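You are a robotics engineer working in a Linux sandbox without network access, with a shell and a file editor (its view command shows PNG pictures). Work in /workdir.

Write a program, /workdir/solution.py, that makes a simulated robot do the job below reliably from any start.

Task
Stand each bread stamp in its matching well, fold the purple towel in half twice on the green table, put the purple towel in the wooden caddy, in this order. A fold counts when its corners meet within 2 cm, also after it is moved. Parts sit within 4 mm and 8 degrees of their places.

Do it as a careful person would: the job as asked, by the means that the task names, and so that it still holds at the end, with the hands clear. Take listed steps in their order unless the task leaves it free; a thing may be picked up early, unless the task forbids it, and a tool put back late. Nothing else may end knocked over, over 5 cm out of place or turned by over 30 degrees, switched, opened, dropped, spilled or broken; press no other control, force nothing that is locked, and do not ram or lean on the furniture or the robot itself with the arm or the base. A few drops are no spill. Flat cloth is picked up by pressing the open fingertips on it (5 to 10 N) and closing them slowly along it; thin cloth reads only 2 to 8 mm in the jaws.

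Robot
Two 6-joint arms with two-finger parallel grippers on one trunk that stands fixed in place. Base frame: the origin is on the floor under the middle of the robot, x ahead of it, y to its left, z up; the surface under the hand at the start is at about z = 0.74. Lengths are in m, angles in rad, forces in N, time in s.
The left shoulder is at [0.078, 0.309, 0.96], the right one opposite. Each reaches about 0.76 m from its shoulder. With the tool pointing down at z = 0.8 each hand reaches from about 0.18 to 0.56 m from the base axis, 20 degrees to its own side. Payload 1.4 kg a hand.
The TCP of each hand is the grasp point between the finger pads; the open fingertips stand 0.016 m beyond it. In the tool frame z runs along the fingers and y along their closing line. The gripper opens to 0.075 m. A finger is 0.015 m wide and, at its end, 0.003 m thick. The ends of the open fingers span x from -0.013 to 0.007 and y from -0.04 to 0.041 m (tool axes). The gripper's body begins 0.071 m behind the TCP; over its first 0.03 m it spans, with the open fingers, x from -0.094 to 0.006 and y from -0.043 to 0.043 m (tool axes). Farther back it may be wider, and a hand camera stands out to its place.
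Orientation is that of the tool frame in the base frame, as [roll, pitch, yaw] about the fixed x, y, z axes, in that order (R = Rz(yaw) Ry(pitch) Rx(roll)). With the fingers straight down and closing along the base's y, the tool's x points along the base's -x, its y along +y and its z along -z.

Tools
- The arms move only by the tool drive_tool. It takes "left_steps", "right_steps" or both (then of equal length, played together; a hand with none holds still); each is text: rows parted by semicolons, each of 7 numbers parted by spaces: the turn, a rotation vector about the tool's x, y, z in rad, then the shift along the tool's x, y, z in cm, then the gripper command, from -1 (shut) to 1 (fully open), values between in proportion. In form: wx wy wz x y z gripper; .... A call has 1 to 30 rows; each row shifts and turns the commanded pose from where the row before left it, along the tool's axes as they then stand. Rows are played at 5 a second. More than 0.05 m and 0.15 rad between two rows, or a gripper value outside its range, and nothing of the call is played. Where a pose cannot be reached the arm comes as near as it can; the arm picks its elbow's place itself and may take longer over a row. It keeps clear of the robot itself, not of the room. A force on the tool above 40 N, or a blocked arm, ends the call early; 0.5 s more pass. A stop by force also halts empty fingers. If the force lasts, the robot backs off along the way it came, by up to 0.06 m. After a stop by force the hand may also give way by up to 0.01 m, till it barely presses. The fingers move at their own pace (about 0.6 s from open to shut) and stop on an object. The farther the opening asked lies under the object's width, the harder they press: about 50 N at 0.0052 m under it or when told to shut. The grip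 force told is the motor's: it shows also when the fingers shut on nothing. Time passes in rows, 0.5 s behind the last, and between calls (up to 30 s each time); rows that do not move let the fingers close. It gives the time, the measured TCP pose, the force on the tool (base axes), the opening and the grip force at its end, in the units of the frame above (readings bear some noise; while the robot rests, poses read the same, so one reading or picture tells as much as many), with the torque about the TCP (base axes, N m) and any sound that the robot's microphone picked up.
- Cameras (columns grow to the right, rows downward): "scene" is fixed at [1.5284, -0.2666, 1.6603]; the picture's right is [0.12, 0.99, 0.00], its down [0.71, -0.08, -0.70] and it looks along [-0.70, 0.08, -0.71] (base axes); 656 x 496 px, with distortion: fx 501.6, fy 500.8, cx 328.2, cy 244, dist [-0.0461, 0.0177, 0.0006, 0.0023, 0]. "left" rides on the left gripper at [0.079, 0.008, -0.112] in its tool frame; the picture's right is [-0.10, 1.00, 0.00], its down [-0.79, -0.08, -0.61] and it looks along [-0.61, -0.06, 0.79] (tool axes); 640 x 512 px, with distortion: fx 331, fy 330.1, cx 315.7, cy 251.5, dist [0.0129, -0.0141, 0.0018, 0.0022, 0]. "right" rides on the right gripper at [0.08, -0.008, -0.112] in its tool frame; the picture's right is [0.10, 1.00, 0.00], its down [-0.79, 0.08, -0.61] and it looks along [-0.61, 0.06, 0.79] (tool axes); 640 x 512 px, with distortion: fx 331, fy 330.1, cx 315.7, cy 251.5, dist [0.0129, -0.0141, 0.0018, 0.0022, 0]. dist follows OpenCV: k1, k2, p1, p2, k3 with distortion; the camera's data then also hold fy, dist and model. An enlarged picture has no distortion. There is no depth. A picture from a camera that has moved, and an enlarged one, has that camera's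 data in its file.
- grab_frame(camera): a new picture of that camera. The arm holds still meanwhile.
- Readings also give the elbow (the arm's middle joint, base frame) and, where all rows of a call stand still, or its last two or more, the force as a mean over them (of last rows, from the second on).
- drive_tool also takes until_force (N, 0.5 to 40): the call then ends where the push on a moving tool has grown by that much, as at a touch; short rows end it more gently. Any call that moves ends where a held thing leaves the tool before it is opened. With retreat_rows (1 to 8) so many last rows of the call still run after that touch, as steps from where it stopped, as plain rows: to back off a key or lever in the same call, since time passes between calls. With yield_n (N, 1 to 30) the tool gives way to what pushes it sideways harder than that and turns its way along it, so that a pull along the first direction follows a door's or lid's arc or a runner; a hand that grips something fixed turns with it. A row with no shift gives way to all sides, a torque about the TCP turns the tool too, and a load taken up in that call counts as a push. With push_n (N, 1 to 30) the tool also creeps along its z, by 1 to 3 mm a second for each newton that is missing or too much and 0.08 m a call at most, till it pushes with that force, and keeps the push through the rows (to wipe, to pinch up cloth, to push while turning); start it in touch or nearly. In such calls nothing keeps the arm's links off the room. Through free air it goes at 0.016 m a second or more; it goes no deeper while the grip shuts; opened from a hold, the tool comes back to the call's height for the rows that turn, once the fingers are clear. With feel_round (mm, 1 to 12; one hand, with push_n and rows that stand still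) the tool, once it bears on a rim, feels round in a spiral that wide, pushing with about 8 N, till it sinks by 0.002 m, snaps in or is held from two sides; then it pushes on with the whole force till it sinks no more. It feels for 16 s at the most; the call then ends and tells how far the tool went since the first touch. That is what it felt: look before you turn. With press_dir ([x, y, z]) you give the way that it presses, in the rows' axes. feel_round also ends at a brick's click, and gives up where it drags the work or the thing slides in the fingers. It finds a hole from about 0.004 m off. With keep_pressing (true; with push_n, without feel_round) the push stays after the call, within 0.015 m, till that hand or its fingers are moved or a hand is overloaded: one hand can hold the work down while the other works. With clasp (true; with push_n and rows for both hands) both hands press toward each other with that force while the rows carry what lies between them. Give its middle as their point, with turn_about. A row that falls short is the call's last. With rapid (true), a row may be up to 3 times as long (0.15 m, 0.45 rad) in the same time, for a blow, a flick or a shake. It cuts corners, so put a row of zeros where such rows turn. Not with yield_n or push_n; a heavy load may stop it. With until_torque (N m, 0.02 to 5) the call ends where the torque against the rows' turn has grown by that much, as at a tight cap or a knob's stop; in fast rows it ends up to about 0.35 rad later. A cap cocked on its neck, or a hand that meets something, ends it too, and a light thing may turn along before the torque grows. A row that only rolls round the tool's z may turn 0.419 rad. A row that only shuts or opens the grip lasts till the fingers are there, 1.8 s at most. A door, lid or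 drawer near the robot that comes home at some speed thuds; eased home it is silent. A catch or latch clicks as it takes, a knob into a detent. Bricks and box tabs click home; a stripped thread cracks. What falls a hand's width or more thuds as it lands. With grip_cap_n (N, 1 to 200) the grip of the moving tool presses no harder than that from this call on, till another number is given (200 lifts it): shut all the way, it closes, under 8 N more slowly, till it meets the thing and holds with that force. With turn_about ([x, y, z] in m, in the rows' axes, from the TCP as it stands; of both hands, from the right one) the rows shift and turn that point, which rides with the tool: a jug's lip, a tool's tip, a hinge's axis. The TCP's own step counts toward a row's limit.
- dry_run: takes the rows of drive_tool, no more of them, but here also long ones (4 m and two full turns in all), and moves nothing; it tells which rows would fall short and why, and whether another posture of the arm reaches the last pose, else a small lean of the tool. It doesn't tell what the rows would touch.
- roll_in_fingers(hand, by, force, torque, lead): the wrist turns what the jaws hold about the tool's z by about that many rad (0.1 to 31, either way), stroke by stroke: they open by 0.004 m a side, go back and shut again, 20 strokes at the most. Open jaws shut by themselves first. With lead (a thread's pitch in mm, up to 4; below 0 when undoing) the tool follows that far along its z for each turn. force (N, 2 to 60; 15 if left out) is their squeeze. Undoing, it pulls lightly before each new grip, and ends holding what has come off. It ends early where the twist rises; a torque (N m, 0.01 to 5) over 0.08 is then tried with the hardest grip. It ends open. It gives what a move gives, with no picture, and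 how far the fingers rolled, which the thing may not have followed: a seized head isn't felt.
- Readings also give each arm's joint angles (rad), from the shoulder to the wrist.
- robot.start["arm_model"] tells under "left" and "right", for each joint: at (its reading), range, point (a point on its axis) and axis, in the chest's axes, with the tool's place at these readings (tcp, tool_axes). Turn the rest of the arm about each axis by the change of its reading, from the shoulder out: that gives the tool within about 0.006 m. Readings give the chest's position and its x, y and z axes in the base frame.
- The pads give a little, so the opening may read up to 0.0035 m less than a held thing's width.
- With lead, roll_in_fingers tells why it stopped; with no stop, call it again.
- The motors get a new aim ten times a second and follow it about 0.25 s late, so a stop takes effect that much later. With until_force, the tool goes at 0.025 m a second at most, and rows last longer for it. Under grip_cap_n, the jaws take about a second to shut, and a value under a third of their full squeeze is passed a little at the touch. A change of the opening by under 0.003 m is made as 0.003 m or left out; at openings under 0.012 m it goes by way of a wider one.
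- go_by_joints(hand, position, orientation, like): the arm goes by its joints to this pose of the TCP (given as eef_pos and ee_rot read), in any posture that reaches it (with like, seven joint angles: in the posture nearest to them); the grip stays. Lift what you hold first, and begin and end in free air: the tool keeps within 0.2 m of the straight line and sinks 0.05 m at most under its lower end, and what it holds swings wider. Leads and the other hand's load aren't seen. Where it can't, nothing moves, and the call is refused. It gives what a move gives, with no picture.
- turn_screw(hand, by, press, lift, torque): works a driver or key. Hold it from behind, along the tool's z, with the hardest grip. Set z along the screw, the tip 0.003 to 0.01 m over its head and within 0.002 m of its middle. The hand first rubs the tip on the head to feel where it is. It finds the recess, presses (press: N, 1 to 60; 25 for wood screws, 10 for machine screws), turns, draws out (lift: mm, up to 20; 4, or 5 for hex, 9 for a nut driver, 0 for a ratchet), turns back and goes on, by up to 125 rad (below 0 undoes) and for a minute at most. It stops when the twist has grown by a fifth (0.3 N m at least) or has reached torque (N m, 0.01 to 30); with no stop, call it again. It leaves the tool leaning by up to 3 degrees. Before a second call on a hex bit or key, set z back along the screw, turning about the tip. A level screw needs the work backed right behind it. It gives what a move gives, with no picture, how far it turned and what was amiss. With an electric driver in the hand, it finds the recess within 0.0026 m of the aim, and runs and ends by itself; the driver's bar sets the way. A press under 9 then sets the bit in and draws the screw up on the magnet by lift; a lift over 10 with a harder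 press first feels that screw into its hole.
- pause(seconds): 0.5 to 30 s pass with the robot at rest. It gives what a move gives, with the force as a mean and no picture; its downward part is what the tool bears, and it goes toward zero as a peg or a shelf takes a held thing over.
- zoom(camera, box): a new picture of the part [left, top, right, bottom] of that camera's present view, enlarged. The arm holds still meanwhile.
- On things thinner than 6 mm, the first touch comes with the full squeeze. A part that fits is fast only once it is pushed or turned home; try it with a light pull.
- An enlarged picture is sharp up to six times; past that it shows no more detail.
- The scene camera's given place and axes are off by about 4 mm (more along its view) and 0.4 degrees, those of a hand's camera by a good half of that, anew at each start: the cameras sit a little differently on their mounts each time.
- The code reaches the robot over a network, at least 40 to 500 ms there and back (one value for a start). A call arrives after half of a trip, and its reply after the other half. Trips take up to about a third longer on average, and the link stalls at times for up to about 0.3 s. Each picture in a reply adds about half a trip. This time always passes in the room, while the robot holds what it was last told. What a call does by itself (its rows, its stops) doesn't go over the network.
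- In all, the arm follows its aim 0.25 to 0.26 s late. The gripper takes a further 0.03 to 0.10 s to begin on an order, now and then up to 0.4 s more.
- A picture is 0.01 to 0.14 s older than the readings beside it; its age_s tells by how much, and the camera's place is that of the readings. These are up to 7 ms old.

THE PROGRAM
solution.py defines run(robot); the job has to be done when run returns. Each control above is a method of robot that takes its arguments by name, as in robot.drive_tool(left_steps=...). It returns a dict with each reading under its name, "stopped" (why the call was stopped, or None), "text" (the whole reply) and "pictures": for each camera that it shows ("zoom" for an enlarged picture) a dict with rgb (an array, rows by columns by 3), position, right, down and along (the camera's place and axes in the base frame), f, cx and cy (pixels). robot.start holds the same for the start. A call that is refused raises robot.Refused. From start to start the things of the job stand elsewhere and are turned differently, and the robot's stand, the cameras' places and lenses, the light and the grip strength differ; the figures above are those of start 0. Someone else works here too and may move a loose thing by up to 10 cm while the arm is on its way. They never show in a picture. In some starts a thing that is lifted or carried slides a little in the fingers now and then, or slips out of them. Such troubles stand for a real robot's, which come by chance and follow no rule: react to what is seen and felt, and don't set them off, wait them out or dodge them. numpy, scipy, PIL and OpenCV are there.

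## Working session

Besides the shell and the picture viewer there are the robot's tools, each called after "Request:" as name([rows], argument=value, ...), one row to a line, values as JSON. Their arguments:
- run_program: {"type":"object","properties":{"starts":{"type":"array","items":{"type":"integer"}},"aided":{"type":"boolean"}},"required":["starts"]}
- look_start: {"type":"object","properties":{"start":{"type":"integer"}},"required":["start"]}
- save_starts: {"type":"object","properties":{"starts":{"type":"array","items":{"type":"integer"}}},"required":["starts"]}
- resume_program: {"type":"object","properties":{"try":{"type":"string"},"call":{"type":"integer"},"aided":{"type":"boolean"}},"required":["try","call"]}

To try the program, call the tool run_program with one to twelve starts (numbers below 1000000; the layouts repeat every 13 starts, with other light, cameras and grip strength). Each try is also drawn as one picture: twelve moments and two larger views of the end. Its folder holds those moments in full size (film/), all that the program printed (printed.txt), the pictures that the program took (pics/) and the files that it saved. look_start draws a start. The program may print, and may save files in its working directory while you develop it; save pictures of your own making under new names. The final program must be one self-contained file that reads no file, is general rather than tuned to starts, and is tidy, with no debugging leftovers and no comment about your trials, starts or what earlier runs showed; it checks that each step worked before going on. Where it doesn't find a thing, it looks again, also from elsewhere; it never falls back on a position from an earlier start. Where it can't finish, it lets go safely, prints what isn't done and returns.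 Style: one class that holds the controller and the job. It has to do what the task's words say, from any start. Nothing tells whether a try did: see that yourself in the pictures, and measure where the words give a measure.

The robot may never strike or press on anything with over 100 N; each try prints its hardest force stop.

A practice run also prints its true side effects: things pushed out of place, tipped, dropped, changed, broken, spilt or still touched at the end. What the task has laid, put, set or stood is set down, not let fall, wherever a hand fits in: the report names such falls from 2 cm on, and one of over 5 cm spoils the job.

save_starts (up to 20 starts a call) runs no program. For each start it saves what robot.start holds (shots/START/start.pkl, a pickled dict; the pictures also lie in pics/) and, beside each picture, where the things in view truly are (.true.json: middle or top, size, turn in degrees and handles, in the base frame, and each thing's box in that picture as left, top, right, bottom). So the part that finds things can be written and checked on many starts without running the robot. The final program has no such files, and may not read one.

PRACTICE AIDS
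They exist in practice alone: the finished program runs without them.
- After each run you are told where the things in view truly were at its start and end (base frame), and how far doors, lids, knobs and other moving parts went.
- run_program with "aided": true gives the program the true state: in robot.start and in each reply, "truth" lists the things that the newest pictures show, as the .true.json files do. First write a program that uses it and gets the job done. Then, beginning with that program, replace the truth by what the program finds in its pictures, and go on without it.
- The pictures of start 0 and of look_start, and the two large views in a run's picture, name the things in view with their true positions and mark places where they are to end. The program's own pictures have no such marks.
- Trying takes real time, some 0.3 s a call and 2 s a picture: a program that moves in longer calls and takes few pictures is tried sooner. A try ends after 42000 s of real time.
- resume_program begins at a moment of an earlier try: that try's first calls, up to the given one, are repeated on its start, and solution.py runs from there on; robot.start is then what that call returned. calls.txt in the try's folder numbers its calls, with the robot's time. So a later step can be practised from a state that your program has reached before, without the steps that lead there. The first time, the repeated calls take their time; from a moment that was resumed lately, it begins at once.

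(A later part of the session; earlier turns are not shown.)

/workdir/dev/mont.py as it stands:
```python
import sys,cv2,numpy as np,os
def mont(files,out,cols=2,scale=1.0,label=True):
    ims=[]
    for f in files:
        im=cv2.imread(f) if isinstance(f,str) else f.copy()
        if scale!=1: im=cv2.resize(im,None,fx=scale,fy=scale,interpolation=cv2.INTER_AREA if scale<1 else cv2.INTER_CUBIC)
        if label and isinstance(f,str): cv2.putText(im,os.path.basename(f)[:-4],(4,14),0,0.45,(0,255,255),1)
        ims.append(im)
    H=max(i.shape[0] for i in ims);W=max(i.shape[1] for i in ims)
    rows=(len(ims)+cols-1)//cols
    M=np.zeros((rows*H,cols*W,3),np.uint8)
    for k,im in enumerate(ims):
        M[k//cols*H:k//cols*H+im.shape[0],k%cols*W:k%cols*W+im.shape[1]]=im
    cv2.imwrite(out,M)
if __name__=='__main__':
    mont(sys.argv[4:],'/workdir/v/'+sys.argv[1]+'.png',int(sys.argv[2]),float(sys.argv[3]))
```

View /workdir/runs/053_start0/film.png

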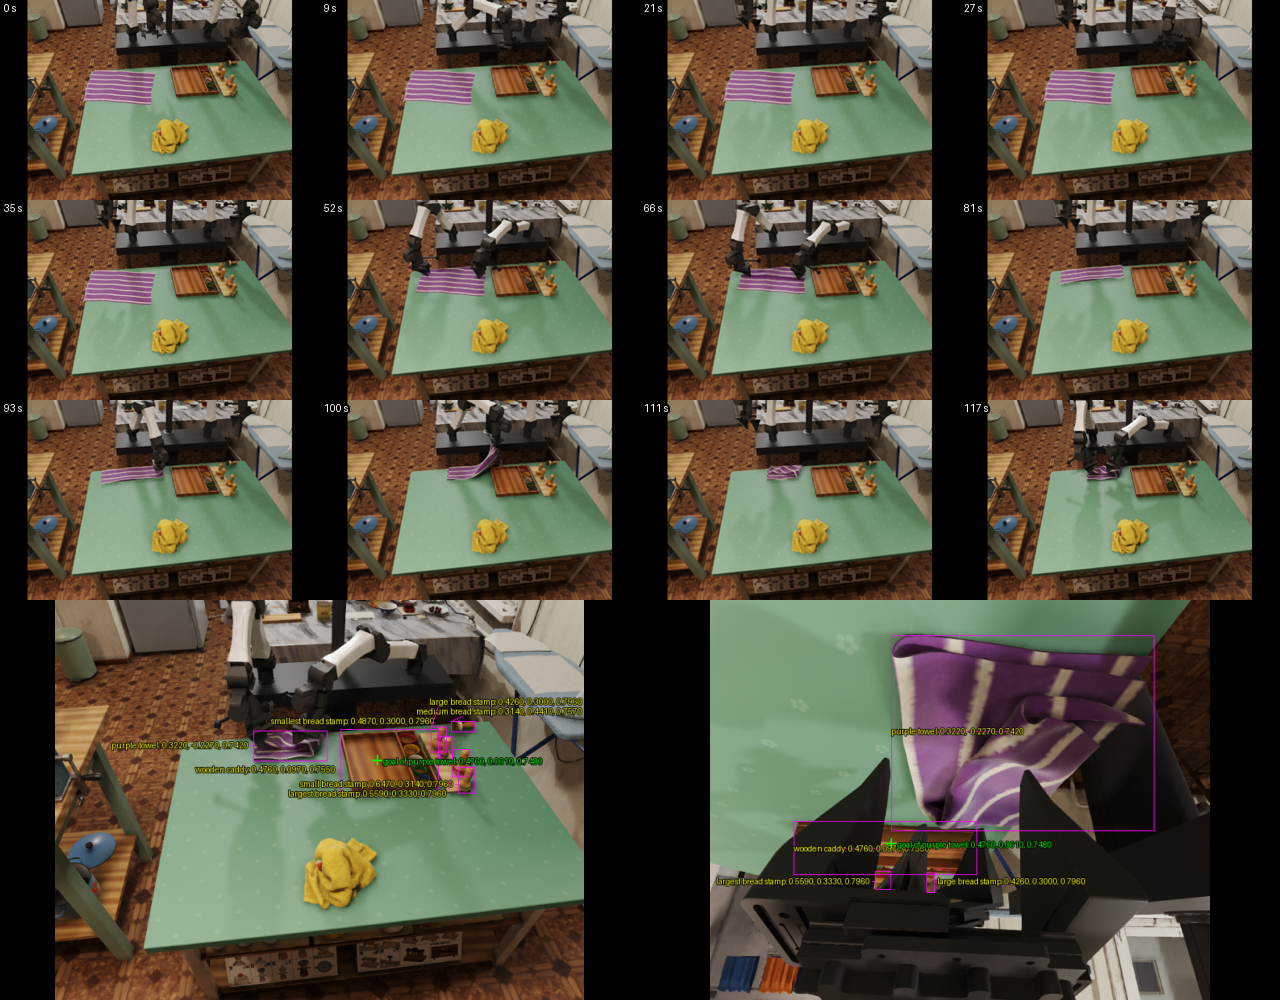

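```bash
cd /workdir/src; ls -la; cat build.sh last.sh; cat a_head.py
```

```text
total 240
drwxr-xr-x 2 agent agent  4096 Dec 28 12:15 .
drwxr-xr-x 9 agent agent  4096 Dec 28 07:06 ..
-rw-r--r-- 1 agent agent 24240 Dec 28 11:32 a_head.py
-rw-r--r-- 1 agent agent 10296 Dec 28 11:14 b_job.py
-rwxr-xr-x 1 agent agent   199 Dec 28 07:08 build.sh
-rw-r--r-- 1 agent agent 13210 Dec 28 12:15 c_towel.py
-rw-r--r-- 1 agent agent  6195 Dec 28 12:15 dev_tail.py
-rw-r--r-- 1 agent agent   956 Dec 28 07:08 e1.py
-rw-r--r-- 1 agent agent  1059 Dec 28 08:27 e10.py
-rw-r--r-- 1 agent agent  1350 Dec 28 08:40 e11.py
-rw-r--r-- 1 agent agent   907 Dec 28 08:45 e12.py
-rw-r--r-- 1 agent agent  1019 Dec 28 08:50 e13.py
-rw-r--r-- 1 agent agent  1691 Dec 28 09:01 e14.py
-rw-r--r-- 1 agent agent  1369 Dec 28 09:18 e15.py
-rw-r--r-- 1 agent agent  2724 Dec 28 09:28 e16.py
-rw-r--r-- 1 agent agent  1565 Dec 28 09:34 e17.py
-rw-r--r-- 1 agent agent  1387 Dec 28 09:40 e18.py
-rw-r--r-- 1 agent agent  1202 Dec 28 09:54 e19.py
-rw-r--r-- 1 agent agent  1793 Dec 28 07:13 e2.py
-rw-r--r-- 1 agent agent   552 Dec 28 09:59 e20.py
-rw-r--r-- 1 agent agent  1694 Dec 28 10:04 e21.py
-rw-r--r-- 1 agent agent  1210 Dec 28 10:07 e22.py
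-rw-r--r-- 1 agent agent  1026 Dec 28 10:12 e23.py
-rw-r--r-- 1 agent agent  1466 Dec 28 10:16 e24.py
-rw-r--r-- 1 agent agent   786 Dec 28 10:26 e25.py
-rw-r--r-- 1 agent agent  1482 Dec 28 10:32 e26.py
-rw-r--r-- 1 agent agent   582 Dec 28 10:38 e27.py
-rw-r--r-- 1 agent agent  1362 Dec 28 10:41 e28.py
-rw-r--r-- 1 agent agent  1971 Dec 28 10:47 e29.py
-rw-r--r-- 1 agent agent  1502 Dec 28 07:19 e3.py
-rw-r--r-- 1 agent agent   890 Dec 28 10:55 e30.py
-rw-r--r-- 1 agent agent   784 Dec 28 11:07 e31.py
-rw-r--r-- 1 agent agent  2250 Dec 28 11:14 e32.py
-rw-r--r-- 1 agent agent  3043 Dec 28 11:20 e33.py
-rw-r--r-- 1 agent agent  2130 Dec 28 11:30 e34.py
-rw-r--r-- 1 agent agent   248 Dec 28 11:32 e35.py
-rw-r--r-- 1 agent agent  1594 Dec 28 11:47 e36.py
-rw-r--r-- 1 agent agent  1899 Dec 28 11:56 e37.py
-rw-r--r-- 1 agent agent  1838 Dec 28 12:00 e38.py
-rw-r--r-- 1 agent agent  1361 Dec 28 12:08 e39.py
-rw-r--r-- 1 agent agent  1423 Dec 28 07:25 e4.py
-rw-r--r-- 1 agent agent   178 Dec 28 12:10 e40.py
-rw-r--r-- 1 agent agent   359 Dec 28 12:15 e41.py
-rw-r--r-- 1 agent agent  1638 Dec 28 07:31 e5.py
-rw-r--r-- 1 agent agent  1843 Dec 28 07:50 e6.py
-rw-r--r-- 1 agent agent  2565 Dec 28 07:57 e7.py
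-rw-r--r-- 1 agent agent   996 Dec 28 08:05 e8.py
-rw-r--r-- 1 agent agent  2269 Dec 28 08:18 e9.py
-rwxr-xr-x 1 agent agent   542 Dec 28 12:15 last.sh
#!/bin/sh
# build.sh experiment.py
cd /workdir/src; cat a_head.py b_job.py $(ls c_*.py 2>/dev/null) dev_tail.py "$1" > ../solution.py; python -c "import ast;ast.parse(open('../solution.py').read())"
#!/bin/sh
# last.sh N cols scale [runs]: logs of the last runs, and their last N pictures in v/a.png (v/b.png ...)
cd /workdir; date; set -- "${1:-6}" "${2:-3}" "${3:-0.8}" "${4:-1}"; names="a b c d e f g h i j k l"
for d in $(ls -d runs/* | tail -$4); do n=${names%% *}; names=${names#* }
echo "== $n $d last call $(tail -n 1 $d/calls.txt)"; grep -v "${SKIP:-note.*lag}" $d/log.txt | cut -c1-230; grep -A22 Traceback $d/printed.txt | grep -v '\^\|~~' | cut -c1-160 | tail -7; python dev/mont.py $n $2 $3 $(ls $d/pics/*.png | tail -$1); done
"""Stands five bread stamps in their wells, folds a towel twice and lays it in the caddy.

Things are found by fitting their known shapes to the pictures. The caddy also serves as the
target against which the scene camera and the joints of both arms are calibrated.
Lengths are in m and angles in rad, in the base frame unless a comment says otherwise.
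"""
from collections import namedtuple
from itertools import permutations, product
from types import SimpleNamespace as Record

import cv2
import numpy as np
from scipy.optimize import least_squares
from scipy.spatial.transform import Rotation

X, Y, Z = np.eye(3)
TABLE_Z = 0.74

LEFT, RIGHT = "left", "right"
SIDE = {LEFT: 1, RIGHT: -1}
JOINT_RANGE = np.array([[-2.58, 3.01], [-1.53, 2.05], [0.04, 3.05], [-1.53, 1.53], [0.04, 3.1], [-2.05, 2.05]])
JOINT_STIFFNESS = np.array([80, 80, 80, 10, 10, 10])  # N m per rad
UPPER_ARM, FOREARM = 0.264, np.array([0.245, 0, 0.06])
WRIST_TO_TCP = np.array([0.044, 0, 0.1663])
FINGERTIP = np.array([-0.003, 0, 0.016])
FULL_OPENING = 0.075

# The five stamps and their wells go by their colours, from the largest to the smallest.
RED, YELLOW, WHITE, GREEN, BLUE, WOOD, TABLE, BOARD, GREY, PURPLE = range(10)
STAMP_NAMES = ("largest", "large", "medium", "small", "smallest")
HEAD_RADIUS = np.array([0.027, 0.0235, 0.02, 0.017, 0.014])
WELLS = np.array([[x, 0.101, 0.008] for x in (-0.1034, -0.0388, 0.0188, 0.0704, 0.1165)])
TOWEL_WIDTH, TOWEL_LENGTH = 0.317, 0.46
HALF_SPAN = 0.175  # from the open towel's middle to where a hand takes it

# Each colour as a chain of regressions on g = log(green), r = log(red) - g and b = log(blue) - g:
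# mean and spread of g; mean, slope on g and spread of r; mean, slopes on g and r, spread of b.
COLOURS = np.float32([
    [3.48, 0.45, 1.30, -0.25, 0.15, -0.37, 0.08, -0.09, 0.12],
    [4.52, 0.45, 0.42, -0.28, 0.07, -1.43, -0.38, -1.64, 0.19],
    [4.89, 0.33, 0.11, -0.16, 0.05, -0.18, 0.00, -1.04, 0.05],
    [4.24, 0.45, -0.67, -0.19, 0.19, -0.85, 0.05, 0.16, 0.12],
    [3.81, 0.45, -0.37, -0.12, 0.17, 0.34, -0.07, -0.52, 0.08],
    [4.71, 0.40, 0.38, -0.33, 0.07, -0.67, -0.10, -1.12, 0.17],
    [5.05, 0.35, -0.25, 0.20, 0.08, -0.21, 0.15, 0.00, 0.07],
    [5.12, 0.22, 0.15, -0.22, 0.04, -0.37, 0.10, -1.57, 0.05],
    [3.65, 0.42, 0.06, 0.01, 0.07, -0.13, 0.05, -0.06, 0.09],
    [4.55, 0.45, 0.44, -0.35, 0.11, 0.40, -0.10, 0.59, 0.08]])


# A stage of a move: the TCP's pose, the jaws' opening, a downward push in N and the least number of
# rows to take for it. What is None stays as it was.
Step = namedtuple("Step", "position axes opening push rows", defaults=[None] * 5)


class Trouble(Exception):
    """A step did not go as planned."""


# ---------------------------------------------------------------- geometry and kinematics

def turn(vector):
    return cv2.Rodrigues(np.asarray(vector, float))[0]


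def turn_between(start, end):
    """The rotation vector, in the axes of start, that leads to end."""
    return Rotation.from_matrix(start.T @ end).as_rotvec()


def unit(vector):
    return vector / np.linalg.norm(vector, axis=-1, keepdims=True)


def heading(vector):
    return np.arctan2(vector[1], vector[0])


def level(angle):
    return np.array([np.cos(angle), np.sin(angle), 0])


def flat(point):
    return np.array([point[0], point[1], TABLE_Z])


def tool_axes(azimuth, tilt, roll=0.0):
    """Fingers down, then tilted to point toward the azimuth, then rolled about themselves."""
    return turn(azimuth * Z) @ turn(-tilt * Y) @ np.diag([-1.0, 1, -1]) @ turn(roll * Z)


def fingertips(position, axes):
    return position + axes @ FINGERTIP


def tips_at(point, axes, *rest, **named):
    """The step that brings the middle of the fingertips to a point."""
    return Step(point - axes @ FINGERTIP, axes, *rest, **named)


def between(start, end, part):
    position, opening, push = (old + part * (new - old) for old, new in
                               ((start.position, end.position), (start.opening, end.opening), (start.push, end.push)))
    return Step(position, start.axes @ turn(part * turn_between(start.axes, end.axes)), opening, push)


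def shoulder(hand):
    return np.array([0.06, 0.3 * SIDE[hand], 0.96])


def pose_of(hand, q):
    """The position and axes of the TCP at these joint angles."""
    side = SIDE[hand]
    axes = turn(-side * q[0] * Z)
    position = shoulder(hand) + axes @ (0.02 * X)
    for angle, link in ((q[1], UPPER_ARM * Z), (q[2] - np.pi / 2, FOREARM), (q[3], 0.074 * X)):
        axes = axes @ turn(angle * Y)
        position = position + axes @ link
    axes = axes @ turn(side * (q[4] - np.pi / 2) * Z) @ turn(-side * q[5] * X) @ turn(np.pi / 2 * Y)
    return position + axes @ WRIST_TO_TCP, axes


def joints_of(hand, position, axes):
    """The joint angles for a pose, and the room they leave to their limits (below 0: out of reach)."""
    wrist = position - axes @ WRIST_TO_TCP - shoulder(hand)
    azimuth = heading(wrist)
    local = turn(-azimuth * Z) @ axes
    lean = np.arcsin(np.clip(local[1, 2], -1, 1))
    pitch = (np.arctan2(-local[2, 2], local[0, 2]) + np.pi / 2) % (2 * np.pi) - np.pi / 2
    rest = (turn(pitch * Y) @ turn(lean * Z)).T @ local
    out = np.hypot(*wrist[:2]) - 0.02 - 0.074 * np.cos(pitch)
    up = wrist[2] + 0.074 * np.sin(pitch)
    span, fore = np.hypot(out, up), np.linalg.norm(FOREARM)
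    bend = np.arccos(np.clip((span ** 2 - UPPER_ARM ** 2 - fore ** 2) / (2 * UPPER_ARM * fore), -1, 1))
    lift = np.arctan2(out, up) - np.arctan2(fore * np.sin(bend), UPPER_ARM + fore * np.cos(bend))
    elbow = bend + np.arctan2(FOREARM[2], FOREARM[0])
    side = SIDE[hand]
    q = np.array([-side * azimuth, lift, elbow, pitch - lift - elbow + np.pi / 2, np.pi / 2 + side * lean,
                  -side * np.arctan2(rest[2, 1], rest[1, 1])])
    return q, min(10 * (UPPER_ARM + fore - span), *(q - JOINT_RANGE[:, 0]), *(JOINT_RANGE[:, 1] - q))


# ---------------------------------------------------------------- shapes
# A body has axes R and an origin t. It consists of cones (x, y, r0, z0, r1, z1, colour) around
# its z and of boxes (two corners, colour). Colour -1 marks a surface of no definite colour.

def lathe(x, y, profile, colours):
    return [(x, y, *profile[i], *profile[i + 1], colour) for i, colour in enumerate(colours)]


def caddy_body(axes, origin):
    cones = []
    for kind, ((x, y, floor), r) in enumerate(zip(WELLS, HEAD_RADIUS)):
        ring = [(r + 0.0043, floor), (r + 0.0043, 0.0246), (r + 0.003, 0.0247), (r + 0.0005, floor)]
        cones += lathe(x, y, ring, [kind] * 3)
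    x, y, wall, floor, top = 0.1448, 0.14, 0.0065, 0.008, 0.0288
    boxes = [(-x, -y, 0, x, y, floor, WOOD)]
    boxes += [(-x, at, floor, x, at + wall, top, WOOD) for at in (-y, 0.062, y - wall)]
    boxes += [(at, -y, floor, at + wall, y, top, WOOD) for at in (-x, x - wall)]
    return Record(R=axes, t=origin, cones=np.array(cones), boxes=np.array(boxes))


def board_body(axes, origin):
    return Record(R=axes, t=origin, cones=np.zeros((0, 7)), boxes=np.array([[-0.16, -0.04, 0, 0.16, 0.04, 0.01, BOARD]]))


def stamp_body(kind, axes, origin):
    r = HEAD_RADIUS[kind]
    profile = [(0, 0), (r - 0.002, 0.0001), (r - 0.002, 0.0099), (r, 0.01), (r, 0.0183), (r, 0.0256), (r, 0.0262),
               (0.0086, 0.036), (0.0132, 0.0697), (0.0124, 0.0864), (0.0067, 0.092), (0, 0.0921)]
    cones = lathe(0, 0, profile, [-1, -1, -1, WOOD, kind] + [WOOD] * 6)
    return Record(R=axes, t=origin, cones=np.array(cones), boxes=np.zeros((0, 7)), kind=kind)


def placed(body, points):
    return points @ body.R.T + body.t


# ---------------------------------------------------------------- pictures

def make_view(picture):
    """An undistorted picture with its camera (K, R, t) and each pixel's chance of each colour."""
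    matrix = np.array([[picture["f"], 0, picture["cx"]], [0, picture.get("fy", picture["f"]), picture["cy"]], [0, 0, 1]])
    rgb = picture["rgb"]
    if picture.get("dist") is not None:
        rgb = cv2.undistort(rgb, matrix, np.array(picture["dist"], float))
    image = cv2.GaussianBlur(rgb.astype(np.float32), (0, 0), 0.7)
    axes = Rotation.from_matrix(np.stack([picture[name] for name in ("right", "down", "along")], 1)).as_matrix()
    return Record(image=image, chance=colour_chances(image), K=matrix, R=axes, t=np.array(picture["position"], float))


def colour_chances(image):
    """How well each pixel suits each colour, from 0 to 1, after balancing the picture on the table's green."""
    red, green, blue = cv2.split(np.log(image + 6))
    tones = np.array([green, red - green, blue - green])
    table = (tones[0] > 4.3) & (tones[1] < -0.1) & (abs(tones[2] + 0.2) < 0.25)
    if table.mean() > 0.03:
        tones -= 0.7 * (np.median(tones[:, table], axis=1) - COLOURS[TABLE, [0, 2, 5]])[:, None, None]
    chance = []
    for g0, g_spread, r0, r_on_g, r_spread, b0, b_on_g, b_on_r, b_spread in COLOURS:
        g, r, b = tones[0] - g0, tones[1] - r0, tones[2] - b0
        miss = (g / g_spread) ** 2 + ((r - r_on_g * g) / r_spread) ** 2 + ((b - b_on_g * g - b_on_r * r) / b_spread) ** 2
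        chance.append((1 + miss / 8) ** -4.5 / (g_spread * r_spread * b_spread) ** 0.7)
    chance = np.array(chance) / sum(chance) * np.clip((image.max(2) - 8) / 20, 0, 1)
    chance[WOOD] += 0.3 * (chance[WHITE] + chance[BOARD] + chance[YELLOW])
    return chance


def project(view, points):
    seen = (points - view.t) @ view.R @ view.K.T
    return seen[..., :2] / np.maximum(seen[..., 2:], 1e-3)


def rays(view, pixels):
    return np.concatenate([pixels, np.ones_like(pixels[..., :1])], -1) @ np.linalg.inv(view.K).T @ view.R.T


def on_level(view, pixels, height):
    ray = rays(view, pixels)
    return view.t + ray * (height - view.t[2]) / np.minimum(ray[..., 2:], -1e-6)


def chance_at(view, colour, pixels):
    """The chance of a colour at these pixels; 0 outside the picture."""
    height, width = view.image.shape[:2]
    x, y = np.moveaxis(np.rint(pixels).astype(int), -1, 0)
    return view.chance[colour, y.clip(0, height - 1), x.clip(0, width - 1)] * ((x >= 0) & (x < width) & (y >= 0) & (y < height))


def cast(view, pixels, bodies):
    """Depth, colour and body index (-1: the table) of what these pixels should show."""
    ray = rays(view, pixels)
    depth = (TABLE_Z - view.t[2]) / np.minimum(ray[:, 2], -1e-6)
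    colour, owner = np.full(len(ray), TABLE), np.full(len(ray), -1)
    for index, body in enumerate(bodies):
        eye, way = (view.t - body.t) @ body.R, ray @ body.R + 1e-12
        wx, wy, wz = way.T[:, :, None]
        x, y, r0, z0, r1, z1, colours = body.cones.T
        slope = (r1 - r0) / (z1 - z0)
        dx, dy, radius = eye[0] - x, eye[1] - y, r0 + slope * (eye[2] - z0)
        a, b = wx ** 2 + wy ** 2 - (slope * wz) ** 2, dx * wx + dy * wy - radius * slope * wz
        root = b * b - a * (dx ** 2 + dy ** 2 - radius ** 2)
        hits = (np.array([-1, 1])[:, None, None] * np.sqrt(abs(root)) - b) / a
        part = (eye[2] + hits * wz - z0) / (z1 - z0)
        hits = np.where((root > 0) & (part >= 0) & (part <= 1) & (hits > 0), hits, np.inf).min(0)
        low, high = (body.boxes[:, :3] - eye) / way[:, None], (body.boxes[:, 3:6] - eye) / way[:, None]
        enter, leave = np.minimum(low, high).max(2), np.maximum(low, high).min(2)
        hits = np.hstack([hits, np.where((enter < leave) & (enter > 0), enter, np.inf)])
        nearer = hits.min(1) < depth
        depth[nearer], owner[nearer] = hits.min(1)[nearer], index
        colour[nearer] = np.r_[colours, body.boxes[:, 6]][hits.argmin(1)[nearer]]
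    return depth, colour, owner


def outline(view, body):
    """Points on a body's rims, level edges and silhouette, and their tangents, in its own frame."""
    eye = (view.t - body.t) @ body.R
    gap = 4 * max(np.linalg.norm(eye), 0.15) / view.K[0, 0]
    points, tangents, lines = [], [], []
    for x, y, r0, z0, r1, z1, _ in body.cones:
        middle = np.array([x, y, 0])
        for radius, z in [(r0, z0), (r1, z1)] if z1 < z0 else [(r0, z0)]:
            angles = np.linspace(0, 2 * np.pi, int(2 * np.pi * radius / gap), endpoint=False)
            around = np.c_[np.cos(angles), np.sin(angles), 0 * angles]
            points.append(middle + radius * around + z * Z)
            tangents.append(np.cross(Z, around))
        grazing = (r0 + (r1 - r0) * (eye[2] - z0) / (z1 - z0)) / np.hypot(eye[0] - x, eye[1] - y)
        if abs(grazing) < 1 and abs(z1 - z0) > 0.002:
            for angle in heading(eye - middle) + np.array([1, -1]) * np.arccos(grazing):
                lines.append((middle + r0 * level(angle) + z0 * Z, middle + r1 * level(angle) + z1 * Z))
    for x0, y0, z0, x1, y1, z1, _ in body.boxes:
        for z in (z0, z1):
            corners = np.array([[x0, y0, z], [x1, y0, z], [x1, y1, z], [x0, y1, z]])
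            lines += zip(corners, np.roll(corners, 1, 0))
    for start, end in lines:
        count = max(1, int(np.linalg.norm(end - start) / gap))
        points.append(start + (np.arange(count)[:, None] + 0.5) / count * (end - start))
        tangents.append(np.tile(unit(end - start), (count, 1)))
    return np.vstack(points), np.vstack(tangents)


def expected_edges(view, body, others):
    """The outline points that should show as a change from one colour to another."""
    points, tangents = outline(view, body)
    pixels = project(view, placed(body, points))
    normals = unit((project(view, placed(body, points + 1e-4 * tangents)) - pixels) @ [[0, 1], [-1, 0]] + 1e-12)
    distance = (placed(body, points) - view.t) @ view.R[:, 2]
    keep = (pixels > 4).all(1) & (pixels < np.array(view.image.shape[1::-1]) - 5).all(1) & (distance > 0.02)
    points, pixels, normals, distance = points[keep], pixels[keep], normals[keep], distance[keep]
    probes = np.vstack([pixels + step * normals for step in (-2, -0.15, 0.15, 2)])
    depth, colour, owner = (found.reshape(4, -1) for found in cast(view, probes, [body, *others]))
    unhidden = depth[1:3].min(0) > distance - 0.002 - 0.004 * (depth[1:3].max(0) > distance + 0.004)
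    keep = (colour[1] != colour[2]) & (colour[0] == colour[1]) & (colour[2] == colour[3]) & (colour.min(0) >= 0)
    keep &= unhidden & (owner[1:3] == 0).any(0)
    return Record(view=view, points=points[keep], pixels=pixels[keep], normals=normals[keep],
                  before=colour[1][keep], after=colour[2][keep])


def match_edges(edges, reach):
    """Where, within reach pixels along its normal, each expected edge is seen, and how surely."""
    view, steps = edges.view, np.arange(-reach - 3, reach + 3.01, 0.5)
    line = (edges.pixels[:, None] + steps[:, None] * edges.normals[:, None]).astype(np.float32)
    before, after = chance_at(view, edges.before[:, None], line), chance_at(view, edges.after[:, None], line)
    fit = np.sqrt(np.maximum(before[:, :-12], before[:, 2:-10]) * np.maximum(after[:, 12:], after[:, 10:-2]))
    shade = np.sqrt(cv2.remap(view.image, line, None, cv2.INTER_LINEAR, borderMode=cv2.BORDER_REPLICATE) + 4)
    change = shade[:, 7:-5] - shade[:, 5:-7]
    change = np.linalg.norm(change - 0.6 * change.mean(2, keepdims=True), axis=2)
    steps, rows, around = steps[6:-6], np.arange(len(line)), np.array([[-1], [0], [1]])
    best = (fit * np.sqrt(change) * (1 - 0.3 * (steps / reach) ** 2)).argmax(1).clip(1, len(steps) - 2)
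    for _ in range(2):
        best = (best + change[rows, best + around].argmax(0) - 1).clip(1, len(steps) - 2)
    low, peak, high = change[rows, best + around]
    offset = steps[best] + 0.5 * np.clip(0.5 * (low - high) / np.minimum(low - 2 * peak + high, -1e-6), -0.5, 0.5)
    edges.found = edges.pixels + offset[:, None] * edges.normals
    edges.weight = np.clip((fit[rows, best] - 0.15) / 0.4, 0, 1)
    return edges


def best_shift(view, body, reach, others=()):
    """The shift of the whole outline that suits the colours best, and its score from 0 to 1."""
    edges = expected_edges(view, body, others)
    if not len(edges.points):
        return np.zeros(2), 0.0
    some = slice(None, None, len(edges.points) // 200 + 1)
    steps = np.arange(-reach, reach + 1, 2)
    shifts = np.array(list(product(steps, steps)))[:, None]
    pixels, across = edges.pixels[some] + shifts, 3 * edges.normals[some]
    score = np.sqrt(chance_at(view, edges.before[some], pixels - across) * chance_at(view, edges.after[some], pixels + across)).mean(1)
    return shifts[score.argmax(), 0], score.max()


def align(views, body, put, start, spread, reaches, others=()):
    """Fits the values with which put() places a body or a camera so that the body's edges lie as seen."""
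    values = start = np.array(start, float)
    for reach in reaches:
        put(values)
        edges = [expected_edges(view, body, others) for view in views]
        edges = [match_edges(one, reach) for one in edges if len(one.points) > 3]
        if not edges:
            return Record(values=values, count=0, share=0.0, certainty=np.zeros((len(start), len(start))))
        weight, scale = np.concatenate([one.weight for one in edges]), max(0.5, reach / 4)

        def misses(trial):
            put(trial)
            return np.concatenate([((project(e.view, placed(body, e.points)) - e.found) * e.normals).sum(1) for e in edges])

        def residuals(trial):
            miss = misses(trial)
            return np.r_[weight * np.sign(miss) * scale * np.sqrt(np.log1p((miss / scale) ** 2)), (trial - start) / spread]

        solution = least_squares(residuals, values, x_scale=0.01, max_nfev=15)
        values = solution.x
    good = (weight > 0.5) & (abs(misses(values)) < 1.2)
    return Record(values=values, count=good.sum(), share=good.mean(), certainty=solution.jac.T @ solution.jac)


def align_camera(view, body, reach, spread=(0.1, 0.02), others=()):
    """Moves a view's camera to where it sees the body as the picture does."""
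    axes, origin = view.R, view.t

    def put(values):
        view.R, view.t = axes @ turn(values[:3]), origin + values[3:]

    shift = best_shift(view, body, reach, others)[0] / view.K[0, 0]
    return align([view], body, put, [shift[1], -shift[0], 0, 0, 0, 0], np.repeat(spread, 3), (14, 8, 4, 2), others)


def align_flat(views, body, reaches=(14, 8, 4, 2), others=()):
    """Slides and turns a body on the table to where the views show it."""
    axes, origin = body.R, body.t

    def put(values):
        body.R, body.t = turn(values[2] * Z) @ axes, origin + [values[0], values[1], 0]

    return align(views, body, put, np.zeros(3), np.array([0.05, 0.05, 0.3]), reaches, others)


def find_rectangle(view, colours, half, height):
    """Turn and place of the rectangle of these colours and half size that is best ringed by the table."""
    grid = np.stack(np.meshgrid(np.arange(0.1, 1.1, 0.01), np.arange(-0.8, 0.9, 0.01), [height], indexing="ij"), -1)[:, :, 0]
    pixels = project(view, grid)
    inside, outside = sum(chance_at(view, one, pixels) for one in colours).clip(0, 1), chance_at(view, TABLE, pixels)
    cells = np.stack(np.meshgrid(*[np.arange(-26, 27) * 0.01] * 2, indexing="ij"), -1)
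    best = []
    for angle in np.radians(np.arange(-90, 90, 4)):
        beyond = (abs(cells @ turn(angle * Z)[:2, :2]) - half).max(-1)
        masks = np.float32([beyond < 0, (beyond > 0.01) & (beyond < 0.03)])
        score = sum(cv2.filter2D(seen, -1, mask / mask.sum(), borderType=cv2.BORDER_CONSTANT) for seen, mask in zip((inside, outside), masks))
        best.append((score.max(), angle, score.argmax()))
    _, angle, index = max(best)
    return turn(angle * Z), np.append(grid.reshape(-1, 3)[index, :2], TABLE_Z)



def mount_error(views):
    """How far a hand's camera sits beside its told place, going by the open fingertips in its pictures."""
    finger = np.min([view.chance[GREY] + 1 - np.clip((view.image.max(2) - 8) / 20, 0, 1) for view in views], 0) > 0.5
    camera = Record(K=views[0].K, R=views[0].mount[0], t=views[0].mount[1])
    expected, seen = project(camera, np.array([[0.004, side * 0.04, 0.016] for side in (1, -1)])), []
    for column, row in expected.astype(int) - 20:
        rows, columns = np.nonzero(largest_patch(finger[row:row + 40, column:column + 40]))
        if len(rows) < 30 or rows.min() == 0:
            return np.zeros(3)
        seen.append([column + columns[rows < rows.min() + 3].mean(), row + rows.min() - 0.5])
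    return camera.R[:, :2] @ (expected - seen).mean(0) * np.linalg.norm(camera.t - FINGERTIP) / camera.K[0, 0]


def largest_patch(mask):
    count, labels, stats, _ = cv2.connectedComponentsWithStats(mask.astype(np.uint8))
    return labels == 1 + stats[1:, cv2.CC_STAT_AREA].argmax() if count > 1 else mask


def table_grid(middle, half, cell, height=0.002):
    """Points in rows along y and columns along x around a point of the table."""
    xs, ys = (at + cell * np.arange(-round(reach / cell), round(reach / cell) + 1) for at, reach in zip(middle, half))
    return np.stack(np.meshgrid(xs, ys, [TABLE_Z + height], indexing="ij"), -1)[:, :, 0]


def from_above(view, grid):
    """The chances of the towel's ground, of its stripes and of the table at the points of a grid."""
    pixels = project(view, grid).astype(np.float32)
    layers = view.chance[PURPLE], view.chance[WHITE] + view.chance[BOARD], view.chance[TABLE]
    return np.stack([cv2.remap(layer.astype(np.float32), pixels, None, cv2.INTER_LINEAR) for layer in layers], -1)


def near_right_corner(view, point):
    """The corner of the table that is nearest to the robot and on its right."""
    grid = table_grid(point, (0.4, 0.9), 0.002, 0)
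    seen = from_above(view, grid)
    top = largest_patch(cv2.morphologyEx(np.uint8(seen[..., 0] + seen[..., 2] > 0.5), cv2.MORPH_CLOSE, np.ones((9, 1))))
    near, right = grid[top.argmax(0)[top.any(0)], 0, 0], grid[0, top.argmax(1)[top.any(1)], 1]
    return flat([np.percentile(near, 30), np.median(right)])


def towel_points(view, middle, height=0.002):
    """The points of a 1 mm grid around a place at which the view shows the towel."""
    grid = table_grid(middle, (0.35, 0.4), 0.001, height)
    seen = from_above(view, grid)
    purple = cv2.morphologyEx(np.uint8(seen[..., 0] > 0.5), cv2.MORPH_OPEN, np.ones((3, 3))) * (grid[..., 0] > 0.2)
    near = cv2.dilate(purple, cv2.getStructuringElement(cv2.MORPH_ELLIPSE, (29, 29)))
    cloth = near * (seen[..., 0] + seen[..., 1] > 0.5)
    return grid[largest_patch(cv2.morphologyEx(cv2.morphologyEx(cloth, cv2.MORPH_CLOSE, np.ones((5, 5))), cv2.MORPH_OPEN, np.ones((3, 3))))]


def corner_of(points, way):
    """The corner of a patch of points that lies farthest along a diagonal way."""
    reach = points @ unit(way)
    return flat(points[reach > reach.max() - 0.003].mean(0) + 0.003 * unit(way))


def border_of(points, through, way, half=0.015):
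    """Where a patch of points ends along a way, going by a band around the line through a point."""
    along, beside = (points - through) @ way, (points - through) @ np.cross(Z, way)
    lanes = [along[abs(beside - at) < 0.001] for at in np.arange(-half, half, 0.002)]
    ends = [lane.max() for lane in lanes if len(lane)]
    if len(ends) < len(lanes) / 2:
        raise Trouble("an edge is not seen where it should be")
    return flat(through + np.median(ends) * way)


def table_points(view, middle):
    """The points of a 1 mm grid around a place at which the view shows the bare table."""
    grid = table_grid(middle, (0.08, 0.08), 0.001, 0)
    return grid[largest_patch(cv2.morphologyEx(np.uint8(from_above(view, grid)[..., 2] > 0.5), cv2.MORPH_OPEN, np.ones((3, 3))))]


def cloth_shift(close_view, view, point):
    """How far the cloth around a point lies, in a close view, from where another view has it."""
    close, wide = from_above(close_view, table_grid(point, (0.08, 0.08), 0.001)), from_above(view, table_grid(point, (0.1, 0.1), 0.001))
    close, wide = (cv2.GaussianBlur(seen, (0, 0), 1.5) for seen in (close, wide))
    both = cv2.matchTemplate(wide.sum(2), close.sum(2), cv2.TM_CCORR)
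    score = cv2.matchTemplate(wide, close, cv2.TM_CCORR) / np.maximum(both, 500)
    shifts = table_grid(np.zeros(2), (0.02, 0.02), 0.001)[..., :2]
    best = np.unravel_index((score - 15 * (shifts ** 2).sum(2)).argmax(), score.shape)
    return np.append(-shifts[best], 0), score[best]
```

```bash
cd /workdir/src; cat b_job.py
```

```text
# ---------------------------------------------------------------- the controller and the job

class Job:
    def __init__(self, robot):
        self.robot, self.reading = robot, robot.start
        self.bias = {hand: np.zeros(6) for hand in SIDE}
        self.aim = {hand: self.read_pose(hand) for hand in SIDE}
        self.goal = {hand: Step(*self.aim[hand], FULL_OPENING, 0.0) for hand in SIDE}
        self.scene_fix = np.eye(3), np.zeros(3)
        self.mount_fix = {hand: np.zeros(3) for hand in SIDE}
        self.overview = self.caddy = self.table_corner = None

    # ---- moving

    def read_pose(self, hand):
        return np.array(self.reading[hand + "_eef_pos"]), Rotation.from_euler("xyz", self.reading[hand + "_ee_rot"]).as_matrix()

    def width(self, hand):
        return self.reading[hand + "_width"]

    def calibrated(self, hand, pose):
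        return pose_of(hand, joints_of(hand, *pose)[0] + self.bias[hand])

    def pose(self, hand):
        """Where the tool truly is."""
        return self.calibrated(hand, self.read_pose(hand))

    def room(self, hand, position, axes):
        """The room to the limits of reach at a true pose; below 0 the pose can't be reached."""
        q, room = joints_of(hand, position, axes)
        return min(room, joints_of(hand, *pose_of(hand, q - self.bias[hand]))[1])

    def drive(self, plans, pace=0.045, **options):
        """Leads one hand or both through lists of steps; returns why the robot stopped, or None."""
        rows = {hand: [self.goal[hand]] for hand in plans}
        for stage in zip(*plans.values()):
            count = 1
            for hand, wish in zip(plans, stage):
                start = rows[hand][-1]
                end = start._replace(**{name: value for name, value in wish._asdict().items() if value is not None})
                rows[hand].append(end)
                count = max(count, wish.rows or 1, np.linalg.norm(end.position - start.position) / pace + abs(end.push - start.push) / 4,
                            np.linalg.norm(turn_between(start.axes, end.axes)) / 0.135)
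            for row in rows.values():
                row[-1:] = [between(*row[-2:], part) for part in np.linspace(0, 1, int(np.ceil(count)) + 1)[1:]]
        for hand, row in rows.items():
            if min(self.room(hand, step.position, step.axes) for step in row[1:]) < -0.02:
                raise Trouble(f"the {hand} hand can't reach that far")
        for first in range(1, len(row), 30):
            steps = {hand + "_steps": ";".join(self.row_to(hand, step) for step in row[first:first + 30]) for hand, row in rows.items()}
            self.reading = self.robot.drive_tool(**steps, **options)
            stop = self.reading["stopped"] or ("out of reach" if "out of reach" in self.reading["text"] else None)
            if stop:
                for hand in plans:
                    self.take_over(hand)
                return stop
        return None

    def row_to(self, hand, step):
        """The row that leads on to a step. To push down, the soft joints are aimed as far past it as they will yield."""
        q = joints_of(hand, step.position, step.axes)[0]
        if step.push:
            heights = np.array([fingertips(*pose_of(hand, q + 1e-4 * one))[2] for one in np.eye(7, 6)])
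            q = q - step.push * (heights[:6] - heights[6]) / 1e-4 / JOINT_STIFFNESS
        (position, axes), (old_position, old_axes) = pose_of(hand, q - self.bias[hand]), self.aim[hand]
        self.aim[hand], self.goal[hand] = (position, axes), step
        row = *turn_between(old_axes, axes), *(100 * (position - old_position) @ old_axes), 2 * step.opening / FULL_OPENING - 1
        return " ".join(f"{value:.5f}" for value in row)

    def take_over(self, hand):
        """Goes on from where the tool is, as the robot does after a stop."""
        self.aim[hand] = self.read_pose(hand)
        self.goal[hand] = Step(*self.pose(hand), self.goal[hand].opening, 0.0)

    def swing(self, targets):
        """Steps that lead each hand to its target by even turns of the joints."""
        joints = {hand: [joints_of(hand, *step[:2])[0] for step in (self.goal[hand], target)] for hand, target in targets.items()}
        count = int(max(abs(last - first).max() for first, last in joints.values()) / 0.25) + 2
        return {hand: [Step(*pose_of(hand, q), targets[hand].opening) for q in np.linspace(first, last, count)[1:]]
                for hand, (first, last) in joints.items()}

    def rest_pose(self, hand):
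        position = np.array([0.24, 0.42 * SIDE[hand], 1.06])
        return position, tool_axes(heading(position - shoulder(hand)), 0.3)

    def park(self, *hands):
        self.drive(self.swing({hand: Step(*self.rest_pose(hand), FULL_OPENING) for hand in hands}))

    # ---- looking

    def scene_view(self, point=None, width=None):
        """A picture from the scene camera: all of it, or enlarged to this width around a point."""
        if point is None:
            picture = self.robot.grab_frame(camera="scene")["pictures"]["scene"]
        else:
            size = np.array(self.overview.image.shape[1::-1])
            half = np.minimum(width * self.overview.K[0, 0] / np.linalg.norm(point - self.overview.t) / 2, size[0] / 2) * size / size[0]
            middle = np.clip(project(self.overview, point), half, size - half)
            picture = self.robot.zoom(camera="scene", box=[int(value) for value in (*(middle - half), *(middle + half))])["pictures"]["zoom"]
        view = make_view(picture)
        view.R, view.t = self.scene_fix[0] @ view.R, view.t + self.scene_fix[1]
        if point is None:
            self.overview = view
        return view

    def hand_view(self, hand):
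        view = make_view(self.robot.grab_frame(camera=hand)["pictures"][hand])
        position, axes = self.read_pose(hand)
        view.hand, view.joints = hand, joints_of(hand, position, axes)[0]
        view.mount = axes.T @ view.R, (view.t - position) @ axes
        view.R, view.t = self.hand_camera(view, self.bias[hand])
        return view

    def hand_camera(self, view, bias):
        position, axes = pose_of(view.hand, view.joints + bias)
        return axes @ view.mount[0], position + axes @ (view.mount[1] + self.mount_fix[view.hand])

    def look_at(self, hand, point, distance, tilt=0.0, roll=0.0):
        """A hand's picture that has the point in the part that the fingers leave free."""
        for tilt, distance in product(np.arange(tilt, 1.2, 0.1), distance + np.arange(3) * 0.05):
            axes = tool_axes(heading(point - shoulder(hand)), tilt, roll)
            position = point - axes @ (distance * np.array([-0.34, 0, 0.94]) + [0.079, 0, -0.112])
            if position[2] > TABLE_Z + 0.15 and self.room(hand, position, axes) > 0.08:
                self.drive(self.swing({hand: Step(position, axes, FULL_OPENING)}))
                return self.hand_view(hand)
        raise Trouble(f"the {hand} hand has no view of {point.round(2)}")

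    # ---- calibration

    def find_caddy(self):
        """Finds the caddy with the scene camera; returns the enlarged view of it."""
        axes, origin = find_rectangle(self.scene_view(), (WOOD, WHITE), (0.145, 0.14), TABLE_Z + 0.015)
        view, fits = self.scene_view(origin, 0.62), []
        for quarter in range(4):
            caddy = caddy_body(axes @ turn(quarter * np.pi / 2 * Z), origin)
            caddy.t = on_level(view, project(view, origin) + best_shift(view, caddy, 24)[0], TABLE_Z)
            fits.append((align_flat([view], caddy).count, caddy))
        count, self.caddy = max(fits, key=lambda fit: fit[0])
        if count < 170:
            raise Trouble("the caddy was not found")
        return view

    def calibrate(self):
        """Finds the joints' offsets, the caddy's place and the scene camera's error, from views of the caddy."""
        self.park(*SIDE)
        scene, sightings = self.find_caddy(), []
        for hand in (RIGHT, LEFT):
            for distance, tilt, roll in ((0.36, 0.0, 0.0), (0.3, 0.5, 0.8), (0.32, 0.4, -0.8)):
                view = self.look_at(hand, placed(self.caddy, 0.03 * Y), distance, tilt, roll)
                fit = align_camera(view, self.caddy, 50)
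                if fit.share > 0.4 and fit.count > 120:
                    spread = np.linalg.inv(fit.certainty) + np.diag(np.repeat([0.003, 0.001], 3) ** 2)
                    sightings.append((view, np.linalg.cholesky(np.linalg.inv(spread)).T))
                    self.fit_bias(sightings, False)
            self.park(hand)
        if min(sum(view.hand == hand for view, _ in sightings) for hand in SIDE) < 2:
            raise Trouble("the hands' cameras don't see the caddy well")
        self.mount_fix = {hand: mount_error([view for view, _ in sightings if view.hand == hand]) for hand in SIDE}
        axes, origin = scene.R, scene.t
        self.fit_bias(sightings, True)
        align_camera(scene, self.caddy, 40, (0.01, 0.01))
        self.scene_fix = scene.R @ axes.T @ self.scene_fix[0], scene.t - origin + self.scene_fix[1]
        self.table_corner = near_right_corner(self.scene_view(), self.caddy.t)

    def fit_bias(self, sightings, move_caddy):
        """Fits the joints' offsets, and a shift and turn of the caddy, to the cameras' sightings of it."""
        middle = self.caddy.t

        def residuals(values):
            spin, shift = turn(values[14] * Z), np.array([*values[12:14], 0])
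            misses = [values / np.r_[np.tile([0.012, 0.012, 0.012, 0.022, 0.022, 0.035], 2), 0.01, 0.008, 0.003]]
            for view, weight in sightings:
                axes, origin = self.hand_camera(view, values[:6] if view.hand == LEFT else values[6:12])
                misses.append(weight @ np.r_[turn_between(spin @ view.R, axes), origin - spin @ (view.t - middle) - middle - shift])
            return np.concatenate(misses)

        solution = least_squares(residuals, np.zeros(15), x_scale=0.01)
        self.fit_log = solution
        self.bias = {LEFT: solution.x[:6], RIGHT: solution.x[6:12]}
        for hand in SIDE:
            self.goal[hand] = Step(*self.calibrated(hand, self.aim[hand]), *self.goal[hand][2:])
        if move_caddy:
            self.caddy.R, self.caddy.t = turn(solution.x[14] * Z) @ self.caddy.R, middle + [*solution.x[12:14], 0]
```

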